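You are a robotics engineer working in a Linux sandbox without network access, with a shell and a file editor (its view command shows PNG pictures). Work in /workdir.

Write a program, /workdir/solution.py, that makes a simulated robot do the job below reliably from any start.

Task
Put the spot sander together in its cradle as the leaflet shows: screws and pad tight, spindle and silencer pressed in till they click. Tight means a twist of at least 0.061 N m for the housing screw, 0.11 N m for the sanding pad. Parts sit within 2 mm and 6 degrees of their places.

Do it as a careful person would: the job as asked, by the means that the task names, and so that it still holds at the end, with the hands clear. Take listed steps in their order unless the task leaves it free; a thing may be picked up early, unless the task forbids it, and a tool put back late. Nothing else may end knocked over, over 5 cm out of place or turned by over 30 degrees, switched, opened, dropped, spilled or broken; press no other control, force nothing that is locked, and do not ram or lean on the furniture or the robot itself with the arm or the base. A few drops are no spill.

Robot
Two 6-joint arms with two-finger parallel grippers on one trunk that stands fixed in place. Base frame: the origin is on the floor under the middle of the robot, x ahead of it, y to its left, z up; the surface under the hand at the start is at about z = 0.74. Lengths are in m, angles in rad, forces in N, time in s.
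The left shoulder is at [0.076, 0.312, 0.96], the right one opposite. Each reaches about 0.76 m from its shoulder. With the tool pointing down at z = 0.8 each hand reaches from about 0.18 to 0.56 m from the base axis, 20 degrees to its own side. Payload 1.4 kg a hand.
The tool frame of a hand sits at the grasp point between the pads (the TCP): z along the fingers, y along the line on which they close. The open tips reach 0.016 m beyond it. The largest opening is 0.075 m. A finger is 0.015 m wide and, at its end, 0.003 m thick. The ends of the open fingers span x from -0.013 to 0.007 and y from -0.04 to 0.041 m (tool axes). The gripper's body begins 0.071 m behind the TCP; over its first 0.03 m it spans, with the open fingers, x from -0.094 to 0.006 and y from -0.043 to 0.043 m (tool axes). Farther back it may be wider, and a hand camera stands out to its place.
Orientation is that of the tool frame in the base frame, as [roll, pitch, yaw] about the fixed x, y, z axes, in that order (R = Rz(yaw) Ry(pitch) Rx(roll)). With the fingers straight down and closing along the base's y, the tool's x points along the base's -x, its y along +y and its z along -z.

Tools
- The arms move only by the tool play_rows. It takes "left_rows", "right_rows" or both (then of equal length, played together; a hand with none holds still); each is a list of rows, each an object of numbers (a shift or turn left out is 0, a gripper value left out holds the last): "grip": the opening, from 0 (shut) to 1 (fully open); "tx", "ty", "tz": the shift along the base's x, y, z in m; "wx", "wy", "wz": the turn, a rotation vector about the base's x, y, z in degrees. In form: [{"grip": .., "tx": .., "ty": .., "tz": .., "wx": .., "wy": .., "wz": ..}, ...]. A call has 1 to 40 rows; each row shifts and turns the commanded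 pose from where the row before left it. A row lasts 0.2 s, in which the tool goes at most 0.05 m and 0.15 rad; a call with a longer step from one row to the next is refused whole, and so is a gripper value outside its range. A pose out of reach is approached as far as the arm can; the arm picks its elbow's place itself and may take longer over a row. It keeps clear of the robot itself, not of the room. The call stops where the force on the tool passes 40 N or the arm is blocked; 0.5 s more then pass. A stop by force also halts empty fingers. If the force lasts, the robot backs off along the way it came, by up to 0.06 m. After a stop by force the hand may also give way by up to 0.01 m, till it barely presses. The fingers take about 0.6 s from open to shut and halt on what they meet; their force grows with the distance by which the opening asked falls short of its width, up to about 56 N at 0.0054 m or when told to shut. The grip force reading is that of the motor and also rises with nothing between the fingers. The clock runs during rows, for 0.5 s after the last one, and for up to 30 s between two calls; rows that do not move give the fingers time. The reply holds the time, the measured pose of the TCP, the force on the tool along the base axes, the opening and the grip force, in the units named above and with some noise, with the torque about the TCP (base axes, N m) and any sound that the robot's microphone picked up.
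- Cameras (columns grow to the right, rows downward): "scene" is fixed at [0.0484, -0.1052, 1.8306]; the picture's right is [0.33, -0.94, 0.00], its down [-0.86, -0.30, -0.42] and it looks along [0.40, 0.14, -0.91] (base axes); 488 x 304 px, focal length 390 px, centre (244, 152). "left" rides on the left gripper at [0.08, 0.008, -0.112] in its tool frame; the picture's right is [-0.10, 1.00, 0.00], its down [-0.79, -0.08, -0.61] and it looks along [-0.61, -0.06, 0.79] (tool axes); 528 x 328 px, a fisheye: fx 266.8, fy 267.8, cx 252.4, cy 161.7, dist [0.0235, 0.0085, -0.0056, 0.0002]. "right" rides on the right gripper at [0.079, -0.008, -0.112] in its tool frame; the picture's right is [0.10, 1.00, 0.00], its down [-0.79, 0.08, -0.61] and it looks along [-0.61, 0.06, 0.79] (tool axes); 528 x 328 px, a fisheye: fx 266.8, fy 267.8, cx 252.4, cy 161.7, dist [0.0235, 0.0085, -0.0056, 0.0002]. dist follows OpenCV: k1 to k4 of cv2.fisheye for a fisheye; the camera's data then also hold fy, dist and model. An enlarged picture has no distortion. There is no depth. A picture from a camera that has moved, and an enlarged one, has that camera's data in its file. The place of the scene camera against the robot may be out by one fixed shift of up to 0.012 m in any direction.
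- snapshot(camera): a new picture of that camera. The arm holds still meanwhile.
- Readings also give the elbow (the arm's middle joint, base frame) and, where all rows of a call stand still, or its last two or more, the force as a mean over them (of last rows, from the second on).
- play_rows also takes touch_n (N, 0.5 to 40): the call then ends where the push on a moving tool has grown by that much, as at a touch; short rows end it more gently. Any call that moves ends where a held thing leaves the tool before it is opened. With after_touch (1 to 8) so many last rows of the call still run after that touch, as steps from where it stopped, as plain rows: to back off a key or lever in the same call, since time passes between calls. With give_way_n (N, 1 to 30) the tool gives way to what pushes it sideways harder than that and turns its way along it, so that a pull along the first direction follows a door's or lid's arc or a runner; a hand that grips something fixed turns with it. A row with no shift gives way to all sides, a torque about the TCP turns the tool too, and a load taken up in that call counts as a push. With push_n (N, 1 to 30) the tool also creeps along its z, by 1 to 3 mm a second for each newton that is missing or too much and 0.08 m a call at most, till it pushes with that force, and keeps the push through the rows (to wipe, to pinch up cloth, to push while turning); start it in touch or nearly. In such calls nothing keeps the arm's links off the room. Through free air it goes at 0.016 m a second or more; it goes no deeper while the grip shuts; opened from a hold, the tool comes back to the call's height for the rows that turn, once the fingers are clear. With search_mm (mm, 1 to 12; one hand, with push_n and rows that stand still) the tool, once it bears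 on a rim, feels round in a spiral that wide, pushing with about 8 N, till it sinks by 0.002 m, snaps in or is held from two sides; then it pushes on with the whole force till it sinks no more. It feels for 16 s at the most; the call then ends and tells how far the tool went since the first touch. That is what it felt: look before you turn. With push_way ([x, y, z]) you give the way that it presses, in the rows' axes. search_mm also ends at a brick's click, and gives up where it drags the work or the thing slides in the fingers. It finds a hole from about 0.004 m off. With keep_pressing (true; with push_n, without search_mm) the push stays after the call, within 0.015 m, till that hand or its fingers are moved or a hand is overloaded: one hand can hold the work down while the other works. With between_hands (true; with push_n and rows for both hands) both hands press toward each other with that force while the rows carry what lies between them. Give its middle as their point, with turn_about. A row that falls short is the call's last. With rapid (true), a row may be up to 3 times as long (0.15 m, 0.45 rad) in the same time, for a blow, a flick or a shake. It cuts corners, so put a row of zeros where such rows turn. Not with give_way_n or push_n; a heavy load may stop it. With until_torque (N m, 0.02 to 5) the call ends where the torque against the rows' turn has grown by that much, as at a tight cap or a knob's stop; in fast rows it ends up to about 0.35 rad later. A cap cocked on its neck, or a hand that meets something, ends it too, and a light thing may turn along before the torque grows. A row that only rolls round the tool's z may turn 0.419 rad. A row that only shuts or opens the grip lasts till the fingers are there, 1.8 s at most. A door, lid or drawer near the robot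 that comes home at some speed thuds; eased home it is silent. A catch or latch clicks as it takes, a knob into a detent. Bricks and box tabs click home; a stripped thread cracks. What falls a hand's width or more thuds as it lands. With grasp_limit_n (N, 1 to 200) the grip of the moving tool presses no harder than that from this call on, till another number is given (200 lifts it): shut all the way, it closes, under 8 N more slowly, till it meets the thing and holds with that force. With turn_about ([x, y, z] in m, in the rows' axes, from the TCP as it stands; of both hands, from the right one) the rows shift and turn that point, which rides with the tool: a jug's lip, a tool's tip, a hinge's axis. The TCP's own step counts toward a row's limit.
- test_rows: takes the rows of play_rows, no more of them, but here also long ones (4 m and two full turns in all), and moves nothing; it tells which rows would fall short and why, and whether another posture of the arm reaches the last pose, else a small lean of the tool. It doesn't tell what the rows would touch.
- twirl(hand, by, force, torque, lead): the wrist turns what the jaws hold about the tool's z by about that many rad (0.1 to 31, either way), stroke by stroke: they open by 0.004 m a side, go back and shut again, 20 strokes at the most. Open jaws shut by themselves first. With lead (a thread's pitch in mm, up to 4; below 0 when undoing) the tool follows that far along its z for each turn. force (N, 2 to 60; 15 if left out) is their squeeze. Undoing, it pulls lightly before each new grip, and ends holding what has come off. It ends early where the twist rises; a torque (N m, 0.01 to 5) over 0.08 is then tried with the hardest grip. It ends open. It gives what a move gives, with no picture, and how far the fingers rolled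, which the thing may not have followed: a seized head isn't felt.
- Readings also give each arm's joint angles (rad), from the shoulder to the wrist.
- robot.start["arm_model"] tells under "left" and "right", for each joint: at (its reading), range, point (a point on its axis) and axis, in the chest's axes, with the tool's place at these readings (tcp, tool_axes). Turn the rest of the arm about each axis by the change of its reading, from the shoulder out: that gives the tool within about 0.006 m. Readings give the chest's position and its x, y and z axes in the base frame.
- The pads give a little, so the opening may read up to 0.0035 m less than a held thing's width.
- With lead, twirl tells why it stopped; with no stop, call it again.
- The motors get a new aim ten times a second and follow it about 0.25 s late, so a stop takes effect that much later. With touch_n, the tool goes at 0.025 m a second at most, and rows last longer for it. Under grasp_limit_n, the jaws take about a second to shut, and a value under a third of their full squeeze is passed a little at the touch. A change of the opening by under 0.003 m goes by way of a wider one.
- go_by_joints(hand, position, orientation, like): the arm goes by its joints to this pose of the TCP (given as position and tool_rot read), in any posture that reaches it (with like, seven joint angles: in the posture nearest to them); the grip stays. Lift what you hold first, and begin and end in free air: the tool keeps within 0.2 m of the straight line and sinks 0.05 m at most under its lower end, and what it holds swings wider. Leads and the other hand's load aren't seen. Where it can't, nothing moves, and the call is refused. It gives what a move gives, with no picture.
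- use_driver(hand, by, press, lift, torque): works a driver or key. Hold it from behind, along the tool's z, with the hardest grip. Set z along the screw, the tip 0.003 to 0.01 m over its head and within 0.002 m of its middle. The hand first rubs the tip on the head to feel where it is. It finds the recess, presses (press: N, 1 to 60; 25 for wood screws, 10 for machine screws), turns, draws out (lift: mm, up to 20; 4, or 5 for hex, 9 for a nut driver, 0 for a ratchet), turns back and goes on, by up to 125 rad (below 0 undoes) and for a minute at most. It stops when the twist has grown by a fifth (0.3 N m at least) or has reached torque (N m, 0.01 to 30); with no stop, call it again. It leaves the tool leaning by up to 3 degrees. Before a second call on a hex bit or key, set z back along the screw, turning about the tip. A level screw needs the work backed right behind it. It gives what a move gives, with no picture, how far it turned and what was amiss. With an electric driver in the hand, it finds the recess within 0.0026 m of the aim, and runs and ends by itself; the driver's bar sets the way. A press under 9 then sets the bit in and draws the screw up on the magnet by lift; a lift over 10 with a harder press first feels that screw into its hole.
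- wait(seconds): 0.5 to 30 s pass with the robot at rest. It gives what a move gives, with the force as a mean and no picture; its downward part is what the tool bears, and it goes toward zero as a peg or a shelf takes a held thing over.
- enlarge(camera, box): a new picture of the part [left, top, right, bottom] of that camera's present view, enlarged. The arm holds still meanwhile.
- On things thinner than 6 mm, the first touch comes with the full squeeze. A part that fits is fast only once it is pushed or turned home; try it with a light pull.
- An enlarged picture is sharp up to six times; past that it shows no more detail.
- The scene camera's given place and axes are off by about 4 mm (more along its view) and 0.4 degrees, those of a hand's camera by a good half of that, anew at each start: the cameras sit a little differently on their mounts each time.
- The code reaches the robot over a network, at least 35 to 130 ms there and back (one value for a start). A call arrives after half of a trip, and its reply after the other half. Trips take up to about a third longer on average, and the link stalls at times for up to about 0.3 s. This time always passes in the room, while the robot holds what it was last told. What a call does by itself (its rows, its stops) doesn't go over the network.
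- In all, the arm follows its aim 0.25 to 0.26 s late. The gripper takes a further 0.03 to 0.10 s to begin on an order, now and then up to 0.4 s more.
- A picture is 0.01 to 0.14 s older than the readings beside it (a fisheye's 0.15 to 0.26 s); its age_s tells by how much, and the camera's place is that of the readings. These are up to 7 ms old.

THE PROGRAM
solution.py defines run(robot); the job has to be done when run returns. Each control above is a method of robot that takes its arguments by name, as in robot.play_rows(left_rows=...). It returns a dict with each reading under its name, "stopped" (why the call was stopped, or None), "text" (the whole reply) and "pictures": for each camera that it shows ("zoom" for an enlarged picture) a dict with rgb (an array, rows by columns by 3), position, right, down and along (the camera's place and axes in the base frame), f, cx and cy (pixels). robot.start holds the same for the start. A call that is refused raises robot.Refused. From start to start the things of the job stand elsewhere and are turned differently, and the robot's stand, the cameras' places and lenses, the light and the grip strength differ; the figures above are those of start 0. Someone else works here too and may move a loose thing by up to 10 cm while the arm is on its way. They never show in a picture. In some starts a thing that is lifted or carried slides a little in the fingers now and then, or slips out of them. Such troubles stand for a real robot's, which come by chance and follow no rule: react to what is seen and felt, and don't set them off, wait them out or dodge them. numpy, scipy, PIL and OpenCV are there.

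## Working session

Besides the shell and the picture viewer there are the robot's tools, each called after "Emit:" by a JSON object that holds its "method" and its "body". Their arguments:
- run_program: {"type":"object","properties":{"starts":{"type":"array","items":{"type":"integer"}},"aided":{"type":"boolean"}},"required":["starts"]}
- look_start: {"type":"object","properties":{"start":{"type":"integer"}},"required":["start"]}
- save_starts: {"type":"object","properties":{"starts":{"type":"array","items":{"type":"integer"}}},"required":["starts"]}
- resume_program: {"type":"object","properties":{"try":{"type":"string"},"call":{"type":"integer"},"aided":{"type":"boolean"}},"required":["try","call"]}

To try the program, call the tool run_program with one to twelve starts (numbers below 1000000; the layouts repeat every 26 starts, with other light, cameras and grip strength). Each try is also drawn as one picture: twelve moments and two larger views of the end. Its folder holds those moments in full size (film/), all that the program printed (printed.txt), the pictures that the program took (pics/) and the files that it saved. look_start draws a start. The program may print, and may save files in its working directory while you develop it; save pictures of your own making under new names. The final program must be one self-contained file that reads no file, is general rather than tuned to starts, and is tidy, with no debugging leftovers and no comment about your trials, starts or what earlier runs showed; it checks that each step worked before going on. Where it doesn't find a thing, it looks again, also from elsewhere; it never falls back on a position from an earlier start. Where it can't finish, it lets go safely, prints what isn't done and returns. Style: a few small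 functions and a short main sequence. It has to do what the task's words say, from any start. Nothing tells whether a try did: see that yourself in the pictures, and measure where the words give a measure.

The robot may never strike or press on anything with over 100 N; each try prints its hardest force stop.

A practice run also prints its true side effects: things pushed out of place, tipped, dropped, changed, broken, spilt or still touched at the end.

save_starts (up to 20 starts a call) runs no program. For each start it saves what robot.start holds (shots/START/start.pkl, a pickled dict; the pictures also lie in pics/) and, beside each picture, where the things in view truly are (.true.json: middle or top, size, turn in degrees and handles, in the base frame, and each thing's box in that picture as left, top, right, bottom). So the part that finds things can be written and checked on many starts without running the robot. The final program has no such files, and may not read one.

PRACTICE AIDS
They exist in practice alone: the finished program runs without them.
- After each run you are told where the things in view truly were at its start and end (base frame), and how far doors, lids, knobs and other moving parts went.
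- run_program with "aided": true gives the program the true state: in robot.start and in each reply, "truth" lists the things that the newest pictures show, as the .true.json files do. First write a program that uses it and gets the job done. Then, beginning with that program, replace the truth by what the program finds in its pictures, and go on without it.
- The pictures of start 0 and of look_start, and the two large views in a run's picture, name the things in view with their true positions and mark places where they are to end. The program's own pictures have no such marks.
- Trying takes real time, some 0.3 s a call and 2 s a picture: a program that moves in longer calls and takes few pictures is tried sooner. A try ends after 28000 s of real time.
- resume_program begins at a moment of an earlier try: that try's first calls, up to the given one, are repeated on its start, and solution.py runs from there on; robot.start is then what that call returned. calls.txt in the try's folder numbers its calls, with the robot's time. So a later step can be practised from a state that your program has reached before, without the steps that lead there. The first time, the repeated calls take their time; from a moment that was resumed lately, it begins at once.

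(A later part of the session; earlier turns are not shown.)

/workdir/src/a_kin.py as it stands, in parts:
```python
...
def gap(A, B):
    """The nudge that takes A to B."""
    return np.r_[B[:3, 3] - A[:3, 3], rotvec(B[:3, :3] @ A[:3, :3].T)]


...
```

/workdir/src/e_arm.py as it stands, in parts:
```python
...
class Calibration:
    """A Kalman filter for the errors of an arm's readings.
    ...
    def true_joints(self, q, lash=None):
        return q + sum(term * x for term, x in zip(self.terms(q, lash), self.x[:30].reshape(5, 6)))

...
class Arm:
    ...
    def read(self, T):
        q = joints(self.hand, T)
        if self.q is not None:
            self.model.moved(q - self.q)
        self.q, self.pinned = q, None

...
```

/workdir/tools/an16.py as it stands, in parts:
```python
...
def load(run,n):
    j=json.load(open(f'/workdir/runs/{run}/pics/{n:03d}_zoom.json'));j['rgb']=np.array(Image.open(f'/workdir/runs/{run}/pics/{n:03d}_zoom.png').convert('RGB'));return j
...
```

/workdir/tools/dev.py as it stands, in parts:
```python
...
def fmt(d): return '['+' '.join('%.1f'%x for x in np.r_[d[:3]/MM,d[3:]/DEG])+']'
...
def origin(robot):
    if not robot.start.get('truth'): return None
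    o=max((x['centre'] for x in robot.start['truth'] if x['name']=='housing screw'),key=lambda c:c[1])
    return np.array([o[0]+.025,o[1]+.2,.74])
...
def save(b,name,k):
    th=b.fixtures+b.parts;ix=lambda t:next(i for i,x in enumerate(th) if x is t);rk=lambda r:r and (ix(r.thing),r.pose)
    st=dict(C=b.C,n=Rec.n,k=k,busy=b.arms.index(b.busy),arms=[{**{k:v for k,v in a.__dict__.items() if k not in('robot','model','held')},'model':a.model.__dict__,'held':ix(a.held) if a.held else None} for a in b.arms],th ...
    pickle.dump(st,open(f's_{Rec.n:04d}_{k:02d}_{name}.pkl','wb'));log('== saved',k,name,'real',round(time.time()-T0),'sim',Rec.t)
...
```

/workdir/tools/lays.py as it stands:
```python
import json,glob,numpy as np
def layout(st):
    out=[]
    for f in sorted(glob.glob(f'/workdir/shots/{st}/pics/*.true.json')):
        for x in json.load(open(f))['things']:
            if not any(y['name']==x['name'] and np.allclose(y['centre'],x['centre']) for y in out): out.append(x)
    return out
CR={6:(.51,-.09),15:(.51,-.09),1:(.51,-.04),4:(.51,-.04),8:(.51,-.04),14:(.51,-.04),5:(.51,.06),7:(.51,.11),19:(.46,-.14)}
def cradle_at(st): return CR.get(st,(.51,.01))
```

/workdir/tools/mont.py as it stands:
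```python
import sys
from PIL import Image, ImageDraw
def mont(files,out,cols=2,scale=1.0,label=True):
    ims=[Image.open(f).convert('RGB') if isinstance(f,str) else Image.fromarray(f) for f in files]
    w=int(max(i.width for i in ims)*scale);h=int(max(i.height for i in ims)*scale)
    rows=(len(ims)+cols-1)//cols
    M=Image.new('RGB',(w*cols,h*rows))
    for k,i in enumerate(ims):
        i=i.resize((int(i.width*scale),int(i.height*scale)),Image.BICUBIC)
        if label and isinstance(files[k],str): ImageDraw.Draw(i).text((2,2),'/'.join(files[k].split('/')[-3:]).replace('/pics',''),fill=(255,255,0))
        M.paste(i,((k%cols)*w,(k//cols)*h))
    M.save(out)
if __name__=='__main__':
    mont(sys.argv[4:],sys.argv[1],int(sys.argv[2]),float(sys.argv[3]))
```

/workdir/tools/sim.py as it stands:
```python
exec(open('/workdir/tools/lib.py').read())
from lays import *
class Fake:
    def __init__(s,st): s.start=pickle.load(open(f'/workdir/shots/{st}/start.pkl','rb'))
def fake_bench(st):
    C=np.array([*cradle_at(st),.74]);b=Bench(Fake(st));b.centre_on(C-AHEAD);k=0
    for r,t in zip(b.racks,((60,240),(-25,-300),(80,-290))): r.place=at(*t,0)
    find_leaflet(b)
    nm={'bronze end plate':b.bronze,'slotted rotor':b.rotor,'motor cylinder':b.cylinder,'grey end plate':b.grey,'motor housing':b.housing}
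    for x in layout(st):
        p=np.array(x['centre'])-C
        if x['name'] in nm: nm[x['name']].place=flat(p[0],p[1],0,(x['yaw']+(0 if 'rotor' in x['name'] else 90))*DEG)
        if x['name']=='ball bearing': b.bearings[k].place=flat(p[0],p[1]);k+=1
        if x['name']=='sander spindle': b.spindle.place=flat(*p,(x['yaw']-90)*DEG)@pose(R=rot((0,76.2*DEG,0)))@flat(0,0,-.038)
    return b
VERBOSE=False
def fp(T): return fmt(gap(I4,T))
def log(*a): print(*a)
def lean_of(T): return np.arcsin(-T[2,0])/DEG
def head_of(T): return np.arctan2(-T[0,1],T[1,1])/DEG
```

```bash
cd /workdir; L(){ sed -n "$2" runs/023_start$1/log.txt | grep -v 'TRUE.*zzz' | cut -c1-${3:-150} | sed 's/  */ /g; s/stopped in row/st/; s/housing screw//'; }; echo 8; L 8 '/ tighten /,/===== 19/p' 190| grep -v "TRUE"; echo 6; L 6 '/===== 16/,/===== 17/p' 330 | grep -v TRUE | tail -22
```

```text
8
349 tighten left 116 lean 30.0
355 stroke 56 0.12 [-0.1 0.1 0.7 0.0 0.1 -0.0] w 6.9 turned 96 off [0.33 0.25 1.09] 
360 ! st 13 (left hand): the held thing left the tool; the commanded pose is now the measured one
360 stroke 56 0.12 [-0.1 0.0 0.5 -0.1 -0.2 -0.1] w 0.0 turned 40 off [-2.93 -1.88 6.17] st 13 (left hand): the held thing left the tool;
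365 stroke 56 0.12 [0.4 0.5 0.6 0.9 -0.5 0.6] w 6.5 turned 96 off [ 0.53 -0.63 1.33] 
370 stroke 56 0.12 [0.9 0.6 0.4 0.3 -0.6 0.1] w 6.9 turned 96 off [ 0.92 -0.84 0.96] 
375 stroke 56 0.12 [0.4 0.7 0.7 -0.3 -0.2 -0.1] w 6.9 turned 96 off [ 0.6 -1.3 1.37] 
380 stroke 56 0.12 [0.8 0.4 0.6 0.1 -0.7 -0.1] w 6.9 turned 96 off [ 0.06 -0.94 1.08] 
385 stroke 56 0.12 [0.4 0.5 0.7 0.2 -0.2 0.1] w 6.9 turned 96 off [ 0.47 -1.25 1.3 ] 
390 ! st 13 (left hand): the held thing left the tool; the commanded pose is now the measured one
390 stroke 56 0.12 [0.4 0.8 0.4 0.2 -0.2 -0.0] w 0.0 turned 40 off [-0.02 -1.25 7.11] st 13 (left hand): the held thing left the tool;
395 stroke 56 0.12 [0.7 0.6 0.8 -0.2 -0.1 0.1] w 6.9 turned 96 off [ 0.35 -0.26 1.23] 
400 ! st 26 (left hand): the held thing left the tool; the commanded pose is now the measured one
400 stroke 56 0.12 [0.8 0.3 0.4 0.5 -0.4 0.1] w 0.0 turned 96 off [2.19 1.66 4.57] st 26 (left hand): the held thing left the tool;
406 ! st 13 (left hand): the held thing left the tool; the commanded pose is now the measured one
406 stroke 56 0.12 [-0.2 -0.1 0.7 0.0 -0.4 -0.2] w 0.0 turned 40 off [-3.51 -1.38 5.77] st 13 (left hand): the held thing left the tool;
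412 stroke 56 0.12 [1.7 0.2 0.7 -0.2 -0.4 0.2] w 6.9 turned 96 off [ 0.04 -0.93 0.98] 
418 stroke 56 0.12 [1.4 -0.7 0.3 -0.5 -0.2 0.4] w 6.9 turned 96 off [-0.65 -1.51 1.22] 
424 ! st 26 (left hand): the held thing left the tool; the commanded pose is now the measured one
424 stroke 56 0.12 [1.1 -0.4 0.1 -0.2 -0.4 0.1] w 0.0 turned 92 off [ 6.99 -0.52 0.06] st 26 (left hand): the held thing left the tool;
430 stroke 56 0.12 [-3.9 4.0 -6.1 0.7 0.6 -0.1] w 0.0 turned 0 off [-4.08 4.17 -4.26] 
436 stroke 56 0.12 [-4.0 1.9 -0.7 0.9 0.8 -0.2] w 0.0 turned 0 off [-4.19 2.11 1.08] 
442 stroke 56 0.12 [-4.0 1.4 -0.3 0.8 0.5 0.2] w 0.0 turned 0 off [-4.1 1.63 1.5 ] 
448 stroke 56 0.12 [-3.4 0.7 -1.1 0.1 0.8 -0.2] w 0.0 turned 0 off [-3.61 0.71 0.66] 
454 stroke 56 0.12 [-3.7 0.6 -1.4 0.2 0.2 -0.2] w 0.0 turned 0 off [-3.72 0.64 0.42] 
460 stroke 56 0.12 [-3.7 -0.0 -1.1 0.6 0.2 -0.2] w 0.0 turned 0 off [-3.72 0.15 0.7 ] 
466 stroke 56 0.12 [-6.8 -0.1 -5.5 -0.1 1.3 -0.4] w 0.0 turned 0 off [-7.16 -0.11 -3.71] 
472 stroke 56 0.12 [-8.0 -0.3 -7.4 -0.1 1.9 -0.6] w 0.0 turned 0 off [-8.53 -0.35 -5.73] 
478 stroke 56 0.12 [-7.8 -1.0 -5.9 0.9 1.8 -0.4] w 0.0 turned 0 off [-8.37 -0.75 -4.16] 
480 ! st 3 (left hand): the arm was blocked (hand on something outside); the commanded pose is now the measured one
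484 stroke 56 0.12 [-7.6 -1.7 -6.2 0.1 1.5 -0.6] w 0.0 turned 0 off [-7.99 -1.69 -4.44] 
486 TROUBLE the screw does not come tight
489 TROUBLE the left arm was stopped on its way
494 result 0.92 41 [-0.0 -0.0 -0.4 -0.4 -0.5 -0.0]
494 ##### screw down screw left 124 lean 42.0
494 tighten left 116 lean 30.0
496 TROUBLE the left arm was stopped on its way
499 TROUBLE the left arm was stopped on its way
499 FAILED 16 the left arm was stopped on its way 
502 ===== 19 fitting the spindle
6
508 stroke 20 None [-0.3 1.3 -0.5 0.3 -0.3 0.2] w 0.4 turned 0 off [-0.23 1.41 -0.48] 
514 stroke 20 None [-0.1 0.9 -0.4 0.4 -0.3 -0.1] w 0.8 turned 0 off [ 0. 0.96 -0.35] 
520 stroke 20 None [0.5 -0.7 -0.1 -0.3 -0.0 -0.1] w 0.0 turned 0 off [ 0.47 -0.79 -0.08] 
526 stroke 20 None [0.4 -1.3 -0.3 -0.0 -0.3 0.1] w 0.0 turned 0 off [ 0.42 -1.28 -0.23] 
532 stroke 20 None [0.4 -2.0 -0.2 -0.7 -0.4 0.0] w 0.0 turned 0 off [ 0.45 -2.13 -0.2 ] 
535 result 0.89 32 [-0.0 0.2 4.4 -1.1 -0.7 -0.0]
539 stroke 20 None [1.9 2.2 -0.7 0.2 -0.4 0.6] w 0.0 turned 0 off [ 2.02 2.33 -0.57] 
545 stroke 20 None [1.2 1.0 -0.1 0.1 -0.4 0.3] w 0.0 turned 0 off [ 1.26 1.14 -0.02] 
551 stroke 20 None [0.9 -0.3 -0.1 -0.3 -0.2 -0.1] w 0.0 turned 0 off [ 1. -0.41 -0.11] 
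557 stroke 20 None [0.7 -1.1 -0.0 -0.3 -0.2 -0.0] w 0.0 turned 0 off [ 0.71 -1.13 0.01] 
563 stroke 20 None [0.9 -1.8 -0.0 -0.7 -0.4 -0.0] w 0.0 turned 0 off [ 1.02 -1.92 0. ] 
569 stroke 20 None [0.9 -2.5 -0.2 -0.7 0.0 -0.2] w 0.0 turned 0 off [ 0.93 -2.75 -0.21] 
570 ! st 1 (left hand): the force on the tool passed its limit at 41 N (the readings are from after the stop); the commanded pose is now the measured one
570 TROUBLE the left arm refused a move: row 1 steps farther than a row can; nothing moved
572 ! st 20 (left hand): the force on the tool passed its limit at 40 N (the readings are from after the stop); the commanded pose is now the measured one
573 TROUBLE the left arm was stopped on its way
576 TROUBLE the left arm was stopped on its way
581 result 0.92 63 [-0.0 0.2 4.2 -0.4 0.0 -0.0]
581 ##### screw down screw left 116 lean 54.0
583 TROUBLE the left arm was stopped on its way
583 FAILED 16 the left arm was stopped on its way 
586 ===== 17 tightening a screw
```

```bash
cd /workdir; python3 tools/mont.py v/a.png 3 1 runs/023_start19/o0510_SCREW.jpg runs/023_start19/o0543_SCREW.jpg runs/023_start19/o0603_SCREW.jpg; python3 - <<'E'
from PIL import Image
ims=[Image.open(f'/workdir/runs/023_start19/o0{n}_SCREW.jpg') for n in (510,543,603)]
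import numpy as np
out=Image.new('RGB',(1500,500))
for k,i in enumerate(ims):
    a=np.array(i).astype(int);m=np.argwhere((a[...,1]>200)&(a[...,0]<90)&(a[...,2]<90));c=m.mean(0).astype(int)
    out.paste(i.crop((c[1]-50,c[0]-50,c[1]+50,c[0]+50)).resize((500,500),Image.BICUBIC),(500*k,0))
out.save('/workdir/v/a.png')
E
```

```text
(no output)
```

View /workdir/v/a.png

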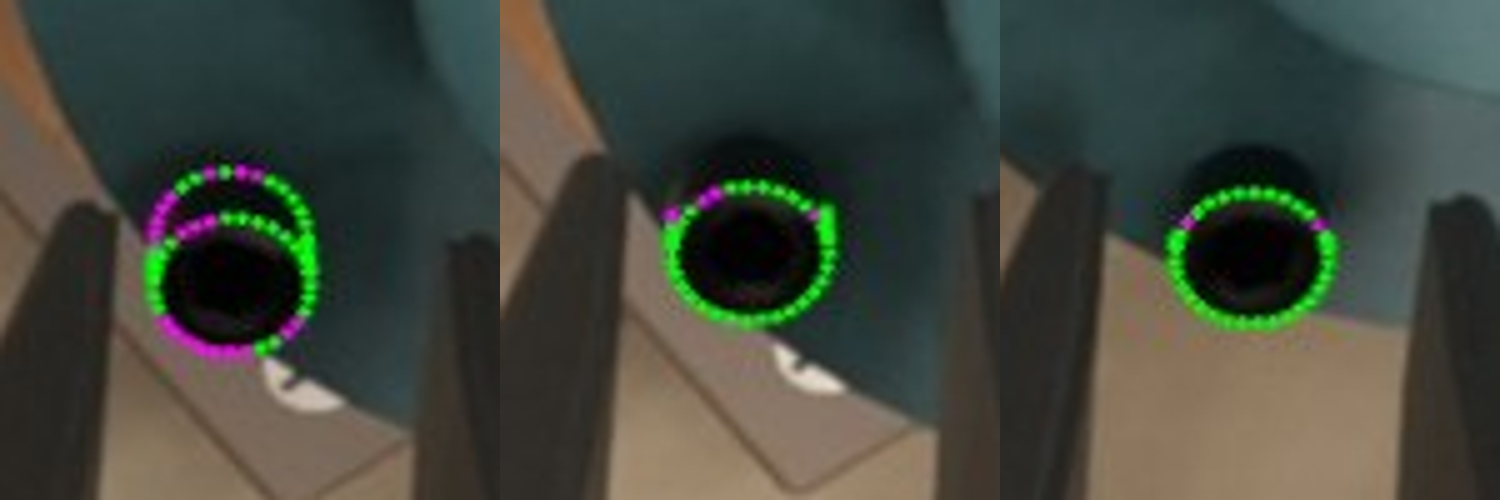

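```bash
cd /workdir; L(){ sed -n "$2" runs/023_start$1/log.txt | cut -c1-${3:-150} | sed 's/  */ /g; s/stopped in row/st/; s/housing screw//'; }; echo 2; L 2 '/===== 13/,/===== 14/p' 250 | head -34; echo 4;  L 4 '/===== 13/,/===== 16/p' 250 | head -14; for s in 3 5 6 7 10 19; do echo -n "turns $s: "; awk '/=====/{if(t)printf "%d(%d,miss %d) ",t,n,m;t=0;n=0;m=0} / stroke /{for(i=1;i<=NF;i++)if($i=="turned"){t+=$(i+1);n++;if($(i-1)<4)m++}} END{print t,n,m}' runs/023_start$s/log.txt; done
```

```text
2
508 ===== 13 fitting the screw
508 ##### screw right ease 0.4 direct True lean 30.0
511 in rack 0.89 [-0.0 0.0 0.0 0.1 -0.3 -0.0] [-25.1 -300.3 -0.0 -0.0 -0.0 0.1]
511 located [-0.6 0.1 -0.1 0.1 -0.3 0.1]
514 in rack 0.92 [0.0 -0.1 0.0 1.3 0.4 0.0] [-25.0 -300.0 -0.0 -0.0 -0.0 0.0]
514 width 6.8 in hand err [-1.4 0.0 -1.0]
516 seat ease 0.09 heading 85.79 lean 34.28
520 miss out 1.80 across 1.03 z 5.4 [ 1.43 -0.14 -0. ] False [-3. 7. 1. -0. -5. -3.]
522 miss out 1.97 across 0.88 z 5.5 [ 1.09 -0.48 0.14] False [ -4. 11. -23. 14. -3. -2.]
524 miss out -0.46 across -1.31 z -0.3 [-1.34 0.23 0.34] True [ 2. -1. -13. 7. -8. -2.]
526 miss out 0.90 across -0.74 z 2.8 [-0.86 -0.42 -0.13] True [ -7. -22. 32. -24. 13. -8.]
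528 miss out -1.49 across -1.97 z -1.9 [-0.72 0.54 -0.23] False [ -4. -16. 14. -13. 6. -7.]
530 miss out 1.79 across -0.64 z 3.0 [ 0.28 -0.41 -0.3 ] True [ 0. 4. -23. 13. 0. -5.]
532 miss out -0.33 across 0.14 z -0.4 [-0.4 0.19 0.11] True [ -1. -10. 0. -3. -2. -3.]
534 down 0 out -0.32 across 0.30 in by 1.0 [-0.37 0.69 0.11]
536 down 1 out -1.79 across 1.10 in by 1.3 [-0.4 1.29 -0.27]
538 miss out -1.84 across -2.22 z -1.6 [-1.67 0.49 0.13] True [ -4. -25. 33. -25. 5. -3.]
540 miss out -1.15 across -0.63 z -2.2 [-1.26 0.42 -0.29] True [ -8. -30. 51. -31. 15. -9.]
542 miss out 4.33 across -0.14 z 2.6 [-0.83 -0.64 -0.14] True [ -9. 25. -52. 29. 15. -8.]
544 miss out 1.70 across -3.22 z -3.0 [-1.44 0.45 -0.37] False [ -5. 75. -159. 83. 8. -6.]
546 miss out 10.51 across -1.13 z 3.7 [-0.83 0.03 -0.29] True [ -2. 155. -313. 159. 6. -6.]
548 miss out 23.65 across 0.28 z 7.5 [ 0.13 -0.08 -0.1 ] True [ -6. 261. -527. 267. 6. -4.]
550 miss out 51.76 across -0.32 z 17.9 [-1.55 0.37 0.1 ] True [ -2. 439. -891. 459. -2. -3.]
552 down 0 out 134.93 across -2.06 in by 49.8 [-1.25 -0.45 -2.03]
556 miss out 140.62 across 0.72 z 52.0 [-1.18 -0.11 -0.76] True [ -7. 704. -1433. 727. 10. -4.]
559 miss out 266.29 across -8.12 z 89.6 [-7.25 8.73 -1.18] False [ -3. 1163. -2385. 1225. 6. -9.]
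561 ! right hand out of reach, approached as far as the arm can: row 27 (row 27: the arm would meet the robot's body; short by 0.01 m and 0.0 rad)
562 ! right hand out of reach, approached as far as the arm can: row 1 (row 1: the arm would meet the robot's body; short by 0.019 m and 0.0 rad)
563 miss out 267.80 across -12.40 z 91.8 [-9.72 11.95 -1.76] True [ 10. 2157. -4401. 2404. -42. 4.]
564 ! right hand out of reach, approached as far as the arm can: row 1 (row 1: the arm would meet the robot's body; short by 0.017 m and 0.052 rad)
565 ! right hand out of reach, approached as far as the arm can: row 21 (row 21: the arm would meet the robot's body; short by 0.013 m and 0.035 rad)
566 ! right hand out of reach, approached as far as the arm can: row 1 (row 1: the arm would meet the robot's body; short by 0.019 m and 0.052 rad)
567 see CRADLE 0.0 0 [0.0 0.0 0.0 0.0 0.0 0.0]
567 see CRADLE 0.0 0 [0.0 0.0 0.0 0.0 0.0 0.0]
4
448 ===== 13 fitting the screw
448 ##### screw right ease 0.82 direct True lean 24.0
450 in rack 0.91 [-0.0 0.0 0.0 0.1 -0.1 -0.0] [-25.3 -300.6 -0.0 -0.0 -0.0 0.1]
450 located [0.0 0.2 -0.1 0.0 -0.1 0.1]
453 in rack 0.94 [-0.0 -0.1 -0.0 0.8 -0.1 0.0] [-25.5 -300.0 -0.0 -0.0 -0.0 0.1]
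453 width 6.8 in hand err [-1.3 0.0 -0.1]
455 seat ease 0.58 heading 71.59 lean 22.01
459 miss out 2.75 across 0.33 z 5.6 [ 1. -0.36 -0.18] False [ -2. 3. 11. -11. -3. -6.]
461 miss out -0.90 across 0.70 z 1.1 [-0.29 0.64 0.15] True [ 3. 12. -23. 11. -12. -1.]
463 miss out -1.26 across -0.25 z -0.5 [-0.56 0.31 0.01] True [-2. -2. 2. -6. 1. -4.]
465 miss out -0.45 across -0.28 z 3.2 [-0.55 0.1 -0.05] True [-4. -2. 5. -5. 5. -4.]
467 miss out 2.11 across 0.06 z 3.6 [-0.35 -0.38 -0.16] True [ -4. 3. -12. 7. 5. -4.]
469 miss out 1.12 across -0.51 z 0.5 [-0.82 -0.31 -0.01] True [-6. -1. -9. 3. 9. -3.]
471 miss out 0.73 across -0.36 z 0.6 [-1.02 -0.32 -0.15] True [ -7. 1. -15. 4. 12. -4.]
turns 3: 3224(39,miss 0) 2228(17,miss 0) 2568 44 3
turns 5: 4340(52,miss 0) 2220(20,miss 0) 836 11 0
turns 6: 112(22,miss 21) 2264(22,miss 0) 2456 46 0
turns 7: 1748(29,miss 12) 0 0 0
turns 10: 3104(50,miss 27) 0 0 0
turns 19: 2200(20,miss 0) 2180(18,miss 0) 2196(17,miss 0) 1072 8 0
```

```bash
cd /workdir; cat > /tmp/t.py <<'E'
exec(open('/workdir/tools/sim.py').read())
for run,a,b in(('023_start2',516,552),('023_start4',455,492)):
  for d in pickle.load(open(f'runs/{run}/data.pkl','rb')):
    if d[0]=='learn' and a<=d[2]<=b:
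        m=Calibration(d[1],[0,0,0]);m.x=d[11]
        print(d[2],(d[3]*1e3).round(),'true-read',((m.true_joints(d[3],d[4])-d[3])*1e3).round(),'m%.2f'%d[8],fmt(gap(d[9],d[6])))
E
python3 /tmp/t.py | sed 's/  */ /g'; sed -n '/===== 13/,/===== 16/p' runs/023_start4/log.txt | sed -n 15,30p | cut -c1-120| sed 's/  */ /g'; sed -n 92,137p src/a_kin.py
```

```text
518 [ 568. 975. 753. 994. 432. -865.] true-read [ -5. 11. -15. 35. 6. 23.] m0.87 [1.73 -1.07 -0.09 0.14 0.14 -0.15]
520 [ 599. 1068. 592. 1105. 353. -861.] true-read [ 1. 11. -18. 38. 10. 25.] m0.89 [-0.58 0.53 -0.25 0.21 0.26 -0.01]
522 [ 594. 1060. 609. 1091. 367. -859.] true-read [ 1. 11. -21. 39. 8. 25.] m0.90 [0.34 0.30 0.24 0.16 0.10 -0.00]
524 [ 596. 1029. 650. 1063. 371. -853.] true-read [ 1. 12. -22. 40. 7. 25.] m0.88 [-0.64 0.91 0.18 0.11 0.10 0.11]
526 [ 596. 1071. 578. 1115. 370. -863.] true-read [ -1. 12. -22. 39. 6. 25.] m0.90 [0.07 0.18 -0.10 0.04 0.04 0.04]
528 [ 602. 1070. 561. 1121. 356. -861.] true-read [ -1. 12. -23. 40. 6. 25.] m0.86 [0.54 -0.68 -0.02 0.04 0.02 -0.07]
530 [ 602. 1128. 459. 1191. 352. -864.] true-read [ 0. 12. -23. 40. 7. 26.] m0.88 [-0.06 0.77 0.42 0.15 0.06 -0.01]
532 [ 603. 1111. 479. 1178. 346. -858.] true-read [ -0. 13. -23. 40. 6. 25.] m0.86 [-0.82 -0.21 0.10 0.01 0.09 0.02]
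534 [ 603. 1075. 581. 1103. 346. -858.] true-read [ -1. 13. -23. 39. 6. 25.] m0.90 [-0.02 0.45 -0.61 0.05 0.04 0.01]
536 [ 604. 1071. 588. 1095. 345. -865.] true-read [ -1. 12. -21. 38. 4. 21.] m0.88 [0.75 0.10 -0.55 -0.09 -0.17 0.17]
538 [ 602. 1089. 519. 1150. 355. -854.] true-read [ -1. 11. -23. 41. 7. 26.] m0.86 [-0.00 -0.17 0.41 0.08 0.07 -0.09]
540 [ 602. 1150. 392. 1228. 350. -864.] true-read [ -1. 10. -23. 39. 7. 26.] m0.86 [0.98 0.75 1.22 0.13 -0.04 -0.03]
542 [ 601. 1153. 398. 1238. 348. -863.] true-read [ -1. 11. -20. 38. 6. 25.] m0.85 [1.62 0.86 0.51 0.15 -0.11 -0.04]
544 [ 609. 1126. 434. 1217. 338. -860.] true-read [ -0. 11. -21. 45. 6. 25.] m0.86 [-1.78 -1.89 -1.17 -0.17 0.39 -0.08]
546 [ 612. 1054. 596. 1147. 328. -862.] true-read [ -0. 10. -24. 40. 7. 25.] m0.89 [-0.46 0.76 0.09 0.09 0.01 0.07]
548 [ 611. 949. 808. 1042. 323. -860.] true-read [ -1. 10. -24. 40. 6. 25.] m0.89 [0.42 0.21 0.10 0.08 -0.05 -0.01]
550 [ 613. 780. 1153. 863. 320. -856.] true-read [ -1. 10. -24. 43. 6. 25.] m0.88 [-0.64 0.55 0.37 0.05 0.13 0.08]
552 [ 617. 529. 1718. 569. 313. -854.] true-read [ -3. 8. -24. 45. 6. 25.] m0.73 [1.07 -0.33 0.52 -0.10 0.32 -0.42]
457 [ 567. 976. 681. 1132. 214. -734.] true-read [-13. 13. 1. 43. 14. 78.] m0.88 [0.57 -0.95 0.08 -0.04 0.26 -0.11]
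459 [ 570. 954. 774. 1061. 220. -733.] true-read [-7. 11. 1. 44. 16. 80.] m0.89 [0.36 -0.61 0.00 0.03 0.23 -0.10]
461 [ 571. 947. 772. 1057. 217. -729.] true-read [-6. 11. 2. 44. 16. 80.] m0.88 [-0.75 0.87 -0.05 0.05 0.25 0.07]
463 [ 570. 968. 724. 1089. 220. -730.] true-read [-7. 9. 2. 43. 15. 80.] m0.88 [0.38 -0.03 0.42 -0.01 0.16 -0.01]
465 [ 571. 967. 739. 1081. 221. -732.] true-read [-7. 9. 3. 44. 15. 81.] m0.88 [-0.41 -0.22 -0.02 -0.05 0.19 0.03]
467 [ 571. 982. 707. 1112. 219. -734.] true-read [-7. 9. 3. 43. 15. 81.] m0.89 [0.02 0.02 0.50 -0.03 0.12 -0.01]
469 [ 570. 989. 682. 1127. 222. -731.] true-read [-7. 9. 4. 43. 15. 82.] m0.89 [-0.01 -0.18 -0.19 -0.06 0.20 -0.03]
471 [ 569. 1003. 655. 1145. 222. -735.] true-read [-7. 9. 4. 43. 16. 82.] m0.89 [0.29 -0.21 0.18 -0.04 0.17 -0.02]
473 [ 573. 1004. 678. 1114. 207. -729.] true-read [-6. 8. 4. 44. 16. 83.] m0.88 [-0.99 1.31 -0.32 -0.05 0.23 0.08]
475 [ 576. 990. 673. 1131. 210. -725.] true-read [-8. 8. 3. 44. 14. 82.] m0.88 [-0.16 0.24 0.22 -0.09 0.13 0.05]
477 [ 583. 1019. 628. 1165. 205. -728.] true-read [-8. 8. 4. 44. 15. 83.] m0.89 [1.21 -2.01 0.01 -0.10 0.15 -0.22]
479 [ 587. 1060. 529. 1227. 186. -727.] true-read [-6. 7. 4. 44. 17. 84.] m0.88 [0.65 1.75 0.12 -0.02 0.19 0.07]
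481 [ 585. 1086. 486. 1256. 181. -727.] true-read [-6. 7. 3. 47. 16. 85.] m0.89 [1.15 -0.20 1.22 -0.17 0.29 -0.08]
483 [ 585. 1109. 407. 1300. 179. -723.] true-read [-5. 8. 3. 47. 16. 86.] m0.86 [3.94 2.40 1.35 -0.18 0.45 -0.05]
485 [ 584. 1137. 380. 1317. 182. -732.] true-read [-3. 7. 1. 54. 16. 89.] m0.88 [3.22 1.31 1.63 -0.34 0.63 -0.16]
487 [ 589. 1038. 560. 1228. 177. -730.] true-read [-1. 8. -4. 57. 16. 91.] m0.88 [-2.28 -2.98 -0.82 -0.30 0.61 -0.24]
489 [ 590. 972. 735. 1142. 168. -727.] true-read [-1. 7. -7. 52. 17. 89.] m0.90 [-1.07 -0.78 -0.54 -0.04 0.17 -0.10]
491 [ 590. 1154. 371. 1322. 167. -724.] true-read [-2. 9. -8. 52. 17. 89.] m0.90 [6.09 3.17 1.77 -0.18 0.26 -0.09]
473 down 0 out -0.84 across 2.66 in by 1.9 [-0.26 0.29 0.31]
475 miss out -1.13 across 0.30 z -0.7 [-1.31 0.4 0.33] True [ -4. -1. -12. 1. 4. -1.]
477 miss out 0.48 across -5.50 z 2.7 [-1.3 0.01 -0.43] False [-3. -4. -4. -3. 5. -3.]
479 miss out 0.25 across -1.25 z -1.3 [-0.77 0.49 -0.08] True [ -0. 2. -23. 8. -1. -2.]
481 miss out 2.12 across -0.19 z 2.5 [-0.5 0.16 0. ] True [ -4. 8. -28. 14. -0. -3.]
483 miss out 3.74 across 0.03 z -5.3 [-1.18 0.82 0.28] True [ -5. 25. -65. 35. 4. -3.]
485 miss out 6.44 across -0.12 z 3.0 [-0.97 0.08 -0.22] True [ -7. 77. -152. 87. 10. -5.]
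487 miss out 4.35 across -2.61 z -2.9 [-1.46 0.7 -0.43] False [ -5. 141. -280. 158. 4. -2.]
489 down 0 out 17.53 across -0.54 in by 4.2 [-0.25 -0.16 -0.2 ]
491 down 1 out 11.54 across -0.04 in by 4.6 [-0.08 -0.14 0.01]
493 down 2 out 2.19 across 4.47 in by 4.8 [-0.08 1.51 -0.01]
496 miss out 12.24 across -0.87 z 2.7 [-2.74 1.69 -0.13] True [ -4. 282. -558. 290. 3. -2.]
498 miss out 57.10 across -4.55 z 22.1 [-2.56 0.48 -0.28] False [ -5. 438. -882. 444. 9. -7.]
500 miss out 194.78 across -0.91 z 72.5 [ 0.82 -0.92 -0.1 ] False [ -5. 818. -1667. 846. 5. -3.]
502 ! right hand out of reach, approached as far as the arm can: row 18 (row 18: the arm would meet the robot's body; 
503 miss out 260.28 across -19.06 z 98.5 [-11.45 12.1 -1.89] True [ 2. 1552. -3195. 1648. -10. -1.]

def linkage(hand, q):
    """Tool pose, and a point and the axis of each joint."""
    R = rot((0, 0, q[0]))
    across = R[:, 1]
    shoulder = SHOULDER[hand] + 0.02 * R[:, 0]
    elbow = shoulder + R @ [UPPER * np.sin(q[1]), 0, UPPER * np.cos(q[1])]
    slope = q[1] + q[2] - np.pi / 2
    fore = elbow + R @ [FORE * np.cos(slope - FORE_BEND), 0, -FORE * np.sin(slope - FORE_BEND)]
    R = R @ rot((0, slope + q[3], 0))
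    wrist, swing = fore + WRIST * R[:, 0], R[:, 2]
    R = R @ rot((0, 0, q[4])) @ rot((0, np.pi / 2, 0)) @ rot((0, 0, q[5]))
    points = np.array([SHOULDER[hand], shoulder, elbow, fore, wrist, wrist])
    axes = np.array([UP, across, across, across, swing, R[:, 2]])
    return pose(wrist + R @ TCP_FROM_WRIST, R), points, axes


def forward(hand, q):
    return linkage(hand, q)[0]


def joints(hand, T):
    """Joint angles for tool poses; out of reach, the elbow's angle comes out under its range."""
    R = T[..., :3, :3]
    w = np.moveaxis(T[..., :3, 3] - R @ TCP_FROM_WRIST - SHOULDER[hand], -1, 0)
    turn = np.arctan2(w[1], w[0])
    c, s = np.cos(turn)[..., None], np.sin(turn)[..., None]
    ahead, aside = c * R[..., 0, :] + s * R[..., 1, :], c * R[..., 1, :] - s * R[..., 0, :]
    pitch, swing = np.arctan2(-R[..., 2, 2], ahead[..., 2]), np.arcsin(np.clip(aside[..., 2], -1, 1))
    out, up = np.hypot(w[0], w[1]) - 0.02 - WRIST * np.cos(pitch), w[2] + WRIST * np.sin(pitch)
    cos = (out ** 2 + up ** 2 - UPPER ** 2 - FORE ** 2) / (2 * UPPER * FORE)
    bend = np.where(cos <= 1, np.arccos(np.clip(cos, -1, 1)), 1 - cos)
    lift = np.arctan2(out, up) - np.arctan2(FORE * np.sin(bend), UPPER + FORE * np.cos(bend))
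    elbow = bend + FORE_BEND
    return np.stack([turn, lift, elbow, pitch + np.pi / 2 - lift - elbow, swing, np.arctan2(aside[..., 0], aside[..., 1])], -1)


def levers(q):
    """About how far out from each joint the weight beyond it hangs."""
    slope = q[..., 1] + q[..., 2] - np.pi / 2
    wrist = 0.12 * np.cos(slope + q[..., 3])
    elbow = wrist + FORE * np.cos(slope - FORE_BEND)
    none = 0 * wrist
    return np.stack([none, elbow + UPPER * np.sin(q[..., 1]), elbow, wrist, 0.05 * np.sin(q[..., 4]), none], -1)
```

```bash
cd /workdir; python3 - <<'E'
import sys;sys.path[:0]=['tools']
from lays import *
seen=set()
for st in (0,3,4):
  for x in layout(st):
    if x['name'] not in seen: seen.add(x['name']);print({k:v for k,v in x.items() if k not in('box','handles')})
E
grep -h "seat ease" runs/023_start*/log.txt | wc -l; for s in 2 3 4 5 6 7 8 10 19; do awk -v s=$s '/##### screw [lr]/{l=$NF;h=$4} /seat ease/{if(l){printf "%s:%s%s>%s e%s ",s,substr(h,1,1),l,$NF,$4;l=0;n=0;k=0;on=1}} /miss out/{n++} /down 0/{k++} /saved 1[345]/{printf "(%d,%d) ",n,k}' runs/023_start$s/log.txt; echo; done
```

```text
{'name': 'ball bearing', 'centre': [0.324, 0.17, 0.744], 'size': [0.028, 0.028, 0.008], 'yaw': 142.0, 'tilt': 0, 'foot_top_z': [0.74, 0.748]}
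{'name': 'bronze end plate', 'centre': [0.512, 0.108, 0.744], 'size': [0.056, 0.056, 0.008], 'yaw': -149.0, 'tilt': 0, 'foot_top_z': [0.74, 0.748]}
{'name': 'slotted rotor', 'centre': [0.586, 0.084, 0.751], 'size': [0.032, 0.032, 0.022], 'yaw': -70.0, 'tilt': 0, 'foot_top_z': [0.74, 0.762]}
{'name': 'motor cylinder', 'centre': [0.67, 0.258, 0.75], 'size': [0.056, 0.056, 0.02], 'yaw': -108.0, 'tilt': 0, 'foot_top_z': [0.74, 0.76]}
{'name': 'grey end plate', 'centre': [0.382, -0.239, 0.744], 'size': [0.056, 0.056, 0.008], 'yaw': 5.0, 'tilt': 0, 'foot_top_z': [0.74, 0.748]}
{'name': 'motor housing', 'centre': [0.578, -0.467, 0.768], 'size': [0.076, 0.076, 0.056], 'yaw': 14.0, 'tilt': 0, 'foot_top_z': [0.74, 0.796]}
{'name': 'housing screw', 'centre': [0.485, -0.19, 0.777], 'size': [0.008, 0.008, 0.055], 'yaw': -90.0, 'tilt': 0, 'foot_top_z': [0.749, 0.804]}
{'name': 'sander spindle', 'centre': [0.351, -0.112, 0.754], 'size': [0.04, 0.04, 0.076], 'yaw': 113.0, 'tilt': 76, 'foot_top_z': [0.718, 0.79]}
{'name': 'exhaust silencer', 'centre': [0.485, -0.292, 0.79], 'size': [0.016, 0.016, 0.029], 'yaw': -90.0, 'tilt': 0, 'foot_top_z': [0.776, 0.805]}
{'name': 'sanding pad', 'centre': [0.59, -0.235, 0.789], 'size': [0.062, 0.062, 0.027], 'yaw': -90.0, 'tilt': 0, 'foot_top_z': [0.776, 0.803]}
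{'name': 'tee handle hex key', 'centre': [0.589, -0.333, 0.806], 'size': [0.02, 0.064, 0.122], 'yaw': -90.0, 'tilt': 2, 'foot_top_z': [0.744, 0.868]}
{'name': 'rotor vane', 'centre': [0.57, 0.268, 0.757], 'size': [0.008, 0.003, 0.019], 'yaw': 0.0, 'tilt': 0, 'foot_top_z': [0.747, 0.766]}
{'name': 'sander head', 'centre': [0.51, -0.079, 0.782], 'size': [0.154, 0.076, 0.06], 'yaw': -90.0, 'tilt': 0, 'foot_top_z': [0.752, 0.812]}
175
2:r30.0>34.28 e0.09 2:r30.0>27.35 e0.15 2:r18.0>15.2 e0.8 
3:r30.0>26.78 e0.23 (5,1) 3:r18.0>13.23 e0.32 (11,3) 3:r30.0>34.61 e0.2 (10,2) 
4:r24.0>22.01 e0.58 4:r24.0>36.06 e0.42 
5:l36.0>33.94 e0.4 (9,2) 5:r24.0>22.08 e-0.13 (2,1) 5:r36.0>35.78 e-0.25 (3,1) 
6:r24.0>23.9 e0.57 (3,1) 6:r18.0>16.24 e0.72 (7,1) 6:r24.0>23.53 e0.7 (2,1) 
7:l30.0>29.79 e0.5 (56,9) 
8:r24.0>22.06 e0.75 (8,2) 
10:l42.0>41.0 e0.2 (3,1) 
19:r12.0>11.47 e0.9 (2,1) 19:r18.0>19.89 e0.75 (7,1) 19:r12.0>10.15 e0.93 (5,1) 
```

```bash
cd /workdir; sed -n '/===== 13/,/===== 16/p' runs/023_start7/log.txt | grep -v "miss out" | cut -c1-110| sed 's/  */ /g' | head -48; ls runs/023_start7/*SCREW.jpg | head -12 | tr '\n' ' ' | sed 's/runs.023_start7.//g'
```

```text
262 ===== 13 fitting the screw
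262 ##### screw left ease 0.65 direct True lean 30.0
264 in rack 0.87 [0.0 -0.1 0.0 -0.0 0.1 -0.0] [-23.7 -298.3 0.0 -0.1 0.0 0.2]
264 located [1.1 2.2 -0.1 -0.1 0.1 0.3]
268 in rack 0.67 [0.0 -0.0 0.0 0.4 0.5 -0.0] [-24.4 -299.1 0.0 -0.1 0.0 0.1]
268 regrip 7.1 [-2.0 2.5 -2.8 0.0 -0.3 0.1]
272 in rack 0.73 [-0.1 -0.1 -0.0 0.9 -0.8 -0.0] [-24.5 -298.7 0.0 -0.1 0.0 0.1]
272 width 7.1 in hand err [-2.0 0.0 -1.8]
274 see SCREW 0.34 161 [2.5 2.1 0.2 0.9 -1.2 -0.0]
274 see SCREW 0.39 153 [3.5 1.5 3.6 -0.6 -0.9 0.3]
274 held [0.34, 0.39] [-0.6 3.2 0.2 -1.2 -0.2 0.7]
274 TROUBLE the screw does not show in the fingers
275 seat ease 0.5 heading -79.96 lean 29.79
277 see SCREW 0.38 151 [1.9 -1.1 0.1 -1.4 -1.1 -0.3]
277 held [0.38, 0.61] [-11.9 1.9 -0.5 -10.0 -11.3 -16.7]
279 see SCREW 0.55 138 [0.2 1.2 -0.3 1.3 -0.3 -0.1]
282 ! left hand out of reach, approached as far as the arm can: row 2 (row 2: joint 4 at its end (1 is at th
284 ! left hand out of reach, approached as far as the arm can: row 1 (row 1: joint 4 at its end (1 is at th
286 ! left hand out of reach, approached as far as the arm can: row 3 (row 3: joint 4 at its end (1 is at th
293 down 0 out 4.87 across -4.15 in by -2.9 [-4.14 0.66 -0.14]
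305 down 0 out 3.29 across -1.47 in by -3.0 [-0.64 -0.56 -0.24]
321 down 0 out -1.99 across -0.23 in by -2.9 [ 0.23 -0.12 -0.24]
337 down 0 out -0.60 across 0.27 in by -2.7 [ 1.04 -0.18 -0.07]
339 down 1 out -0.69 across -1.74 in by -2.4 [-1.51 -0.05 -0.3 ]
355 down 0 out 2.06 across -1.33 in by -2.9 [ 0.2 0.16 -0.13]
371 down 0 out 1.91 across 5.72 in by -2.7 [1.66 0.12 0.1 ]
387 down 0 out 0.49 across -2.32 in by -2.2 [-1.02 0.46 -0.5 ]
395 down 0 out 1.71 across 0.81 in by -2.8 [ 0.54 -0.08 -0.03]
397 down 1 out 1.41 across -0.86 in by -2.4 [-1.38 -0.21 -0.43]
399 see SCREW 0.54 150 [-0.4 2.9 -0.3 3.3 0.2 0.1]
399 see SCREW 0.59 144 [-0.9 3.0 2.8 4.3 0.2 13.6]
399 held [0.54, 0.59] [2.6 -0.8 -1.2 0.4 3.2 -0.4]
399 down 2 out -0.01 across -2.11 in by -2.0 [-3.68 -0.46 -1.69]
399 TROUBLE the screw does not go in
400 seat ease 0.36 heading -75.27 lean 34.4
416 down 0 out 0.88 across -0.44 in by 1.9 [-0.3 0.34 -0.17]
418 see SCREW 0.44 25 [-0.2 -0.1 0.0 -0.0 0.0 -0.0]
418 held [0.44, 0.66] [-0.6 0.8 -3.9 -0.1 2.5 -0.2]
418 home 3.0 out -0.50 across -1.05 height 11.4 [-2.37 0.24 -0.38]
421 see SCREW 0.55 30 [-0.0 0.1 -0.0 0.1 0.0 0.0]
421 held [0.55, 0.73] [6.6 -1.0 4.0 0.1 2.9 0.2]
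421 home 3.0 out 0.82 across -2.27 height 4.5 [-2.78 0.02 -0.16]
425 result 0.82 66 [-0.0 -0.0 4.9 -0.5 -0.7 0.0]
425 TRUE housing screw [ 0. 31. 64.] -121.0 0
425 == saved 13 screw real 1535 sim 611.8
425 ===== 16 tightening a screw
o0264_SCREW.jpg o0268_SCREW.jpg o0272_SCREW.jpg o0274_SCREW.jpg o0277_SCREW.jpg o0279_SCREW.jpg o0281_SCREW.jpg o0283_SCREW.jpg o0285_SCREW.jpg o0287_SCREW.jpg o0289_SCREW.jpg o0291_SCREW.jpg 
```

```bash
cd /workdir; cat > tools/crop.py <<'E'
# crop.py out cols px size files... : crops round the overlay's dots
import sys,numpy as np
from PIL import Image,ImageDraw
out,cols,px,size=sys.argv[1],int(sys.argv[2]),int(sys.argv[3]),int(sys.argv[4]);fs=sys.argv[5:]
M=Image.new('RGB',(cols*px,-(-len(fs)//cols)*px))
for k,f in enumerate(fs):
    i=Image.open(f);a=np.array(i).astype(int);a[:20]=0;m=np.argwhere((a[...,1]>170)&(a[...,0]<110)&(a[...,2]<110)|(a[...,1]<90)&(a[...,0]>170)&(a[...,2]>170))
    c=((m.min(0)+m.max(0))//2) if len(m) else (264,264);h=size//2 or int(np.ptp(m,axis=0).max()*.62)+8
    j=i.crop((c[1]-h,c[0]-h,c[1]+h,c[0]+h)).resize((px,px),Image.BICUBIC);ImageDraw.Draw(j).text((2,2),f.split('start')[-1],fill=(255,255,0));M.paste(j,(k%cols*px,k//cols*px))
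M.save(out)
E
python3 tools/crop.py v/a.png 4 390 0 runs/023_start2/o0516_SCREW.jpg runs/023_start2/o0520_SCREW.jpg runs/023_start2/o0534_SCREW.jpg runs/023_start4/o0455_SCREW.jpg runs/023_start4/o0471_SCREW.jpg runs/023_start7/o0274_SCREW.jpg $(ls runs/023_start7/*SCREW.jpg | sed -n '12p;40p')
```

```text
(no output)
```

View /workdir/v/a.png

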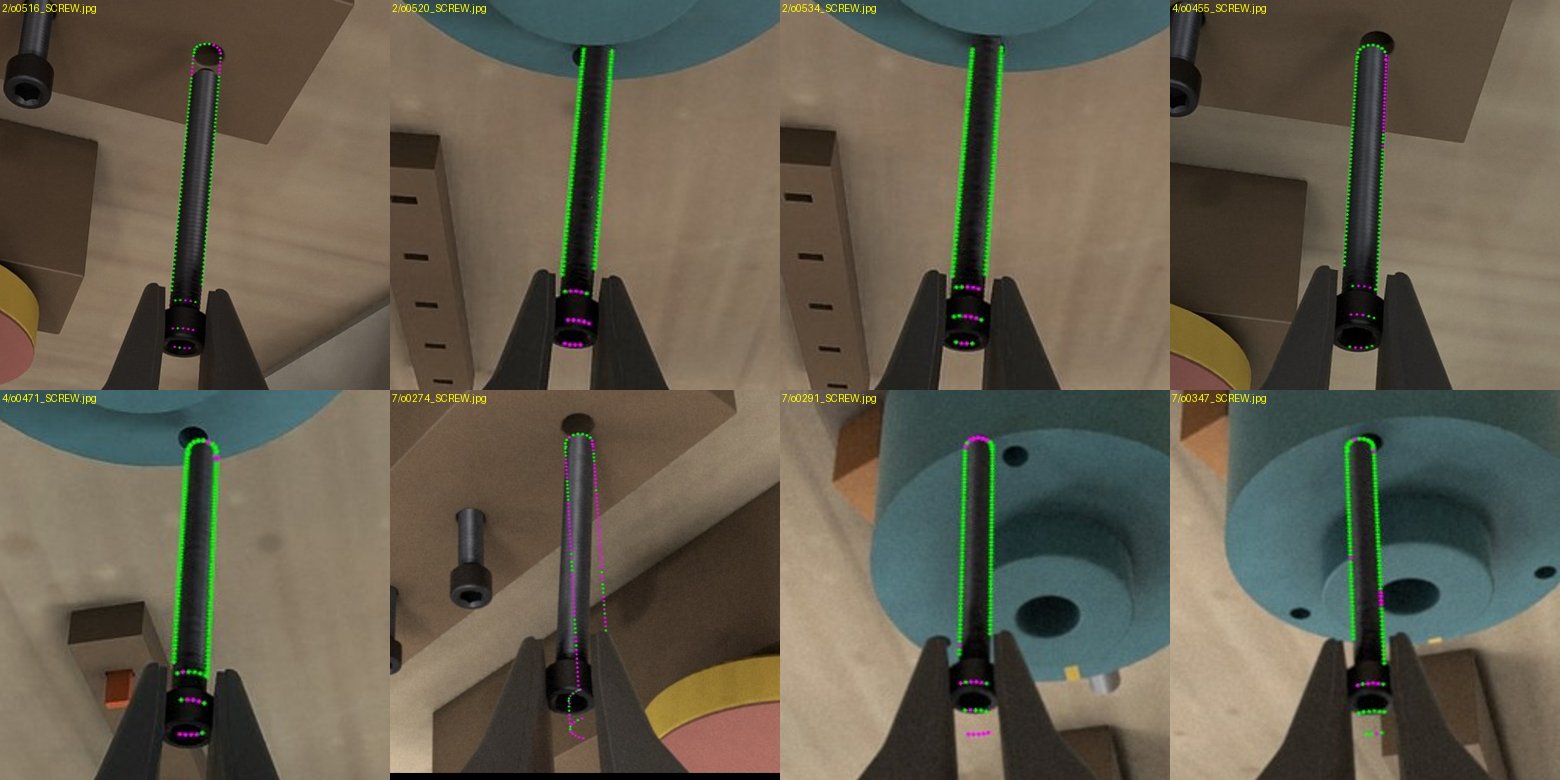

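```bash
cd /workdir; python3 tools/crop.py v/b.png 3 400 0 runs/023_start2/o0511_SCREW.jpg runs/023_start2/o0514_SCREW.jpg runs/023_start4/o0453_SCREW.jpg; python3 tools/mont.py v/c.png 3 0.76 runs/023_start2/o0511_SCREW_RACK.jpg runs/023_start2/o0514_SCREW_RACK.jpg runs/023_start4/o0453_SCREW_RACK.jpg;  python3 tools/mont.py v/a.png 1 1 v/b.png v/c.png
```

```text
(no output)
```

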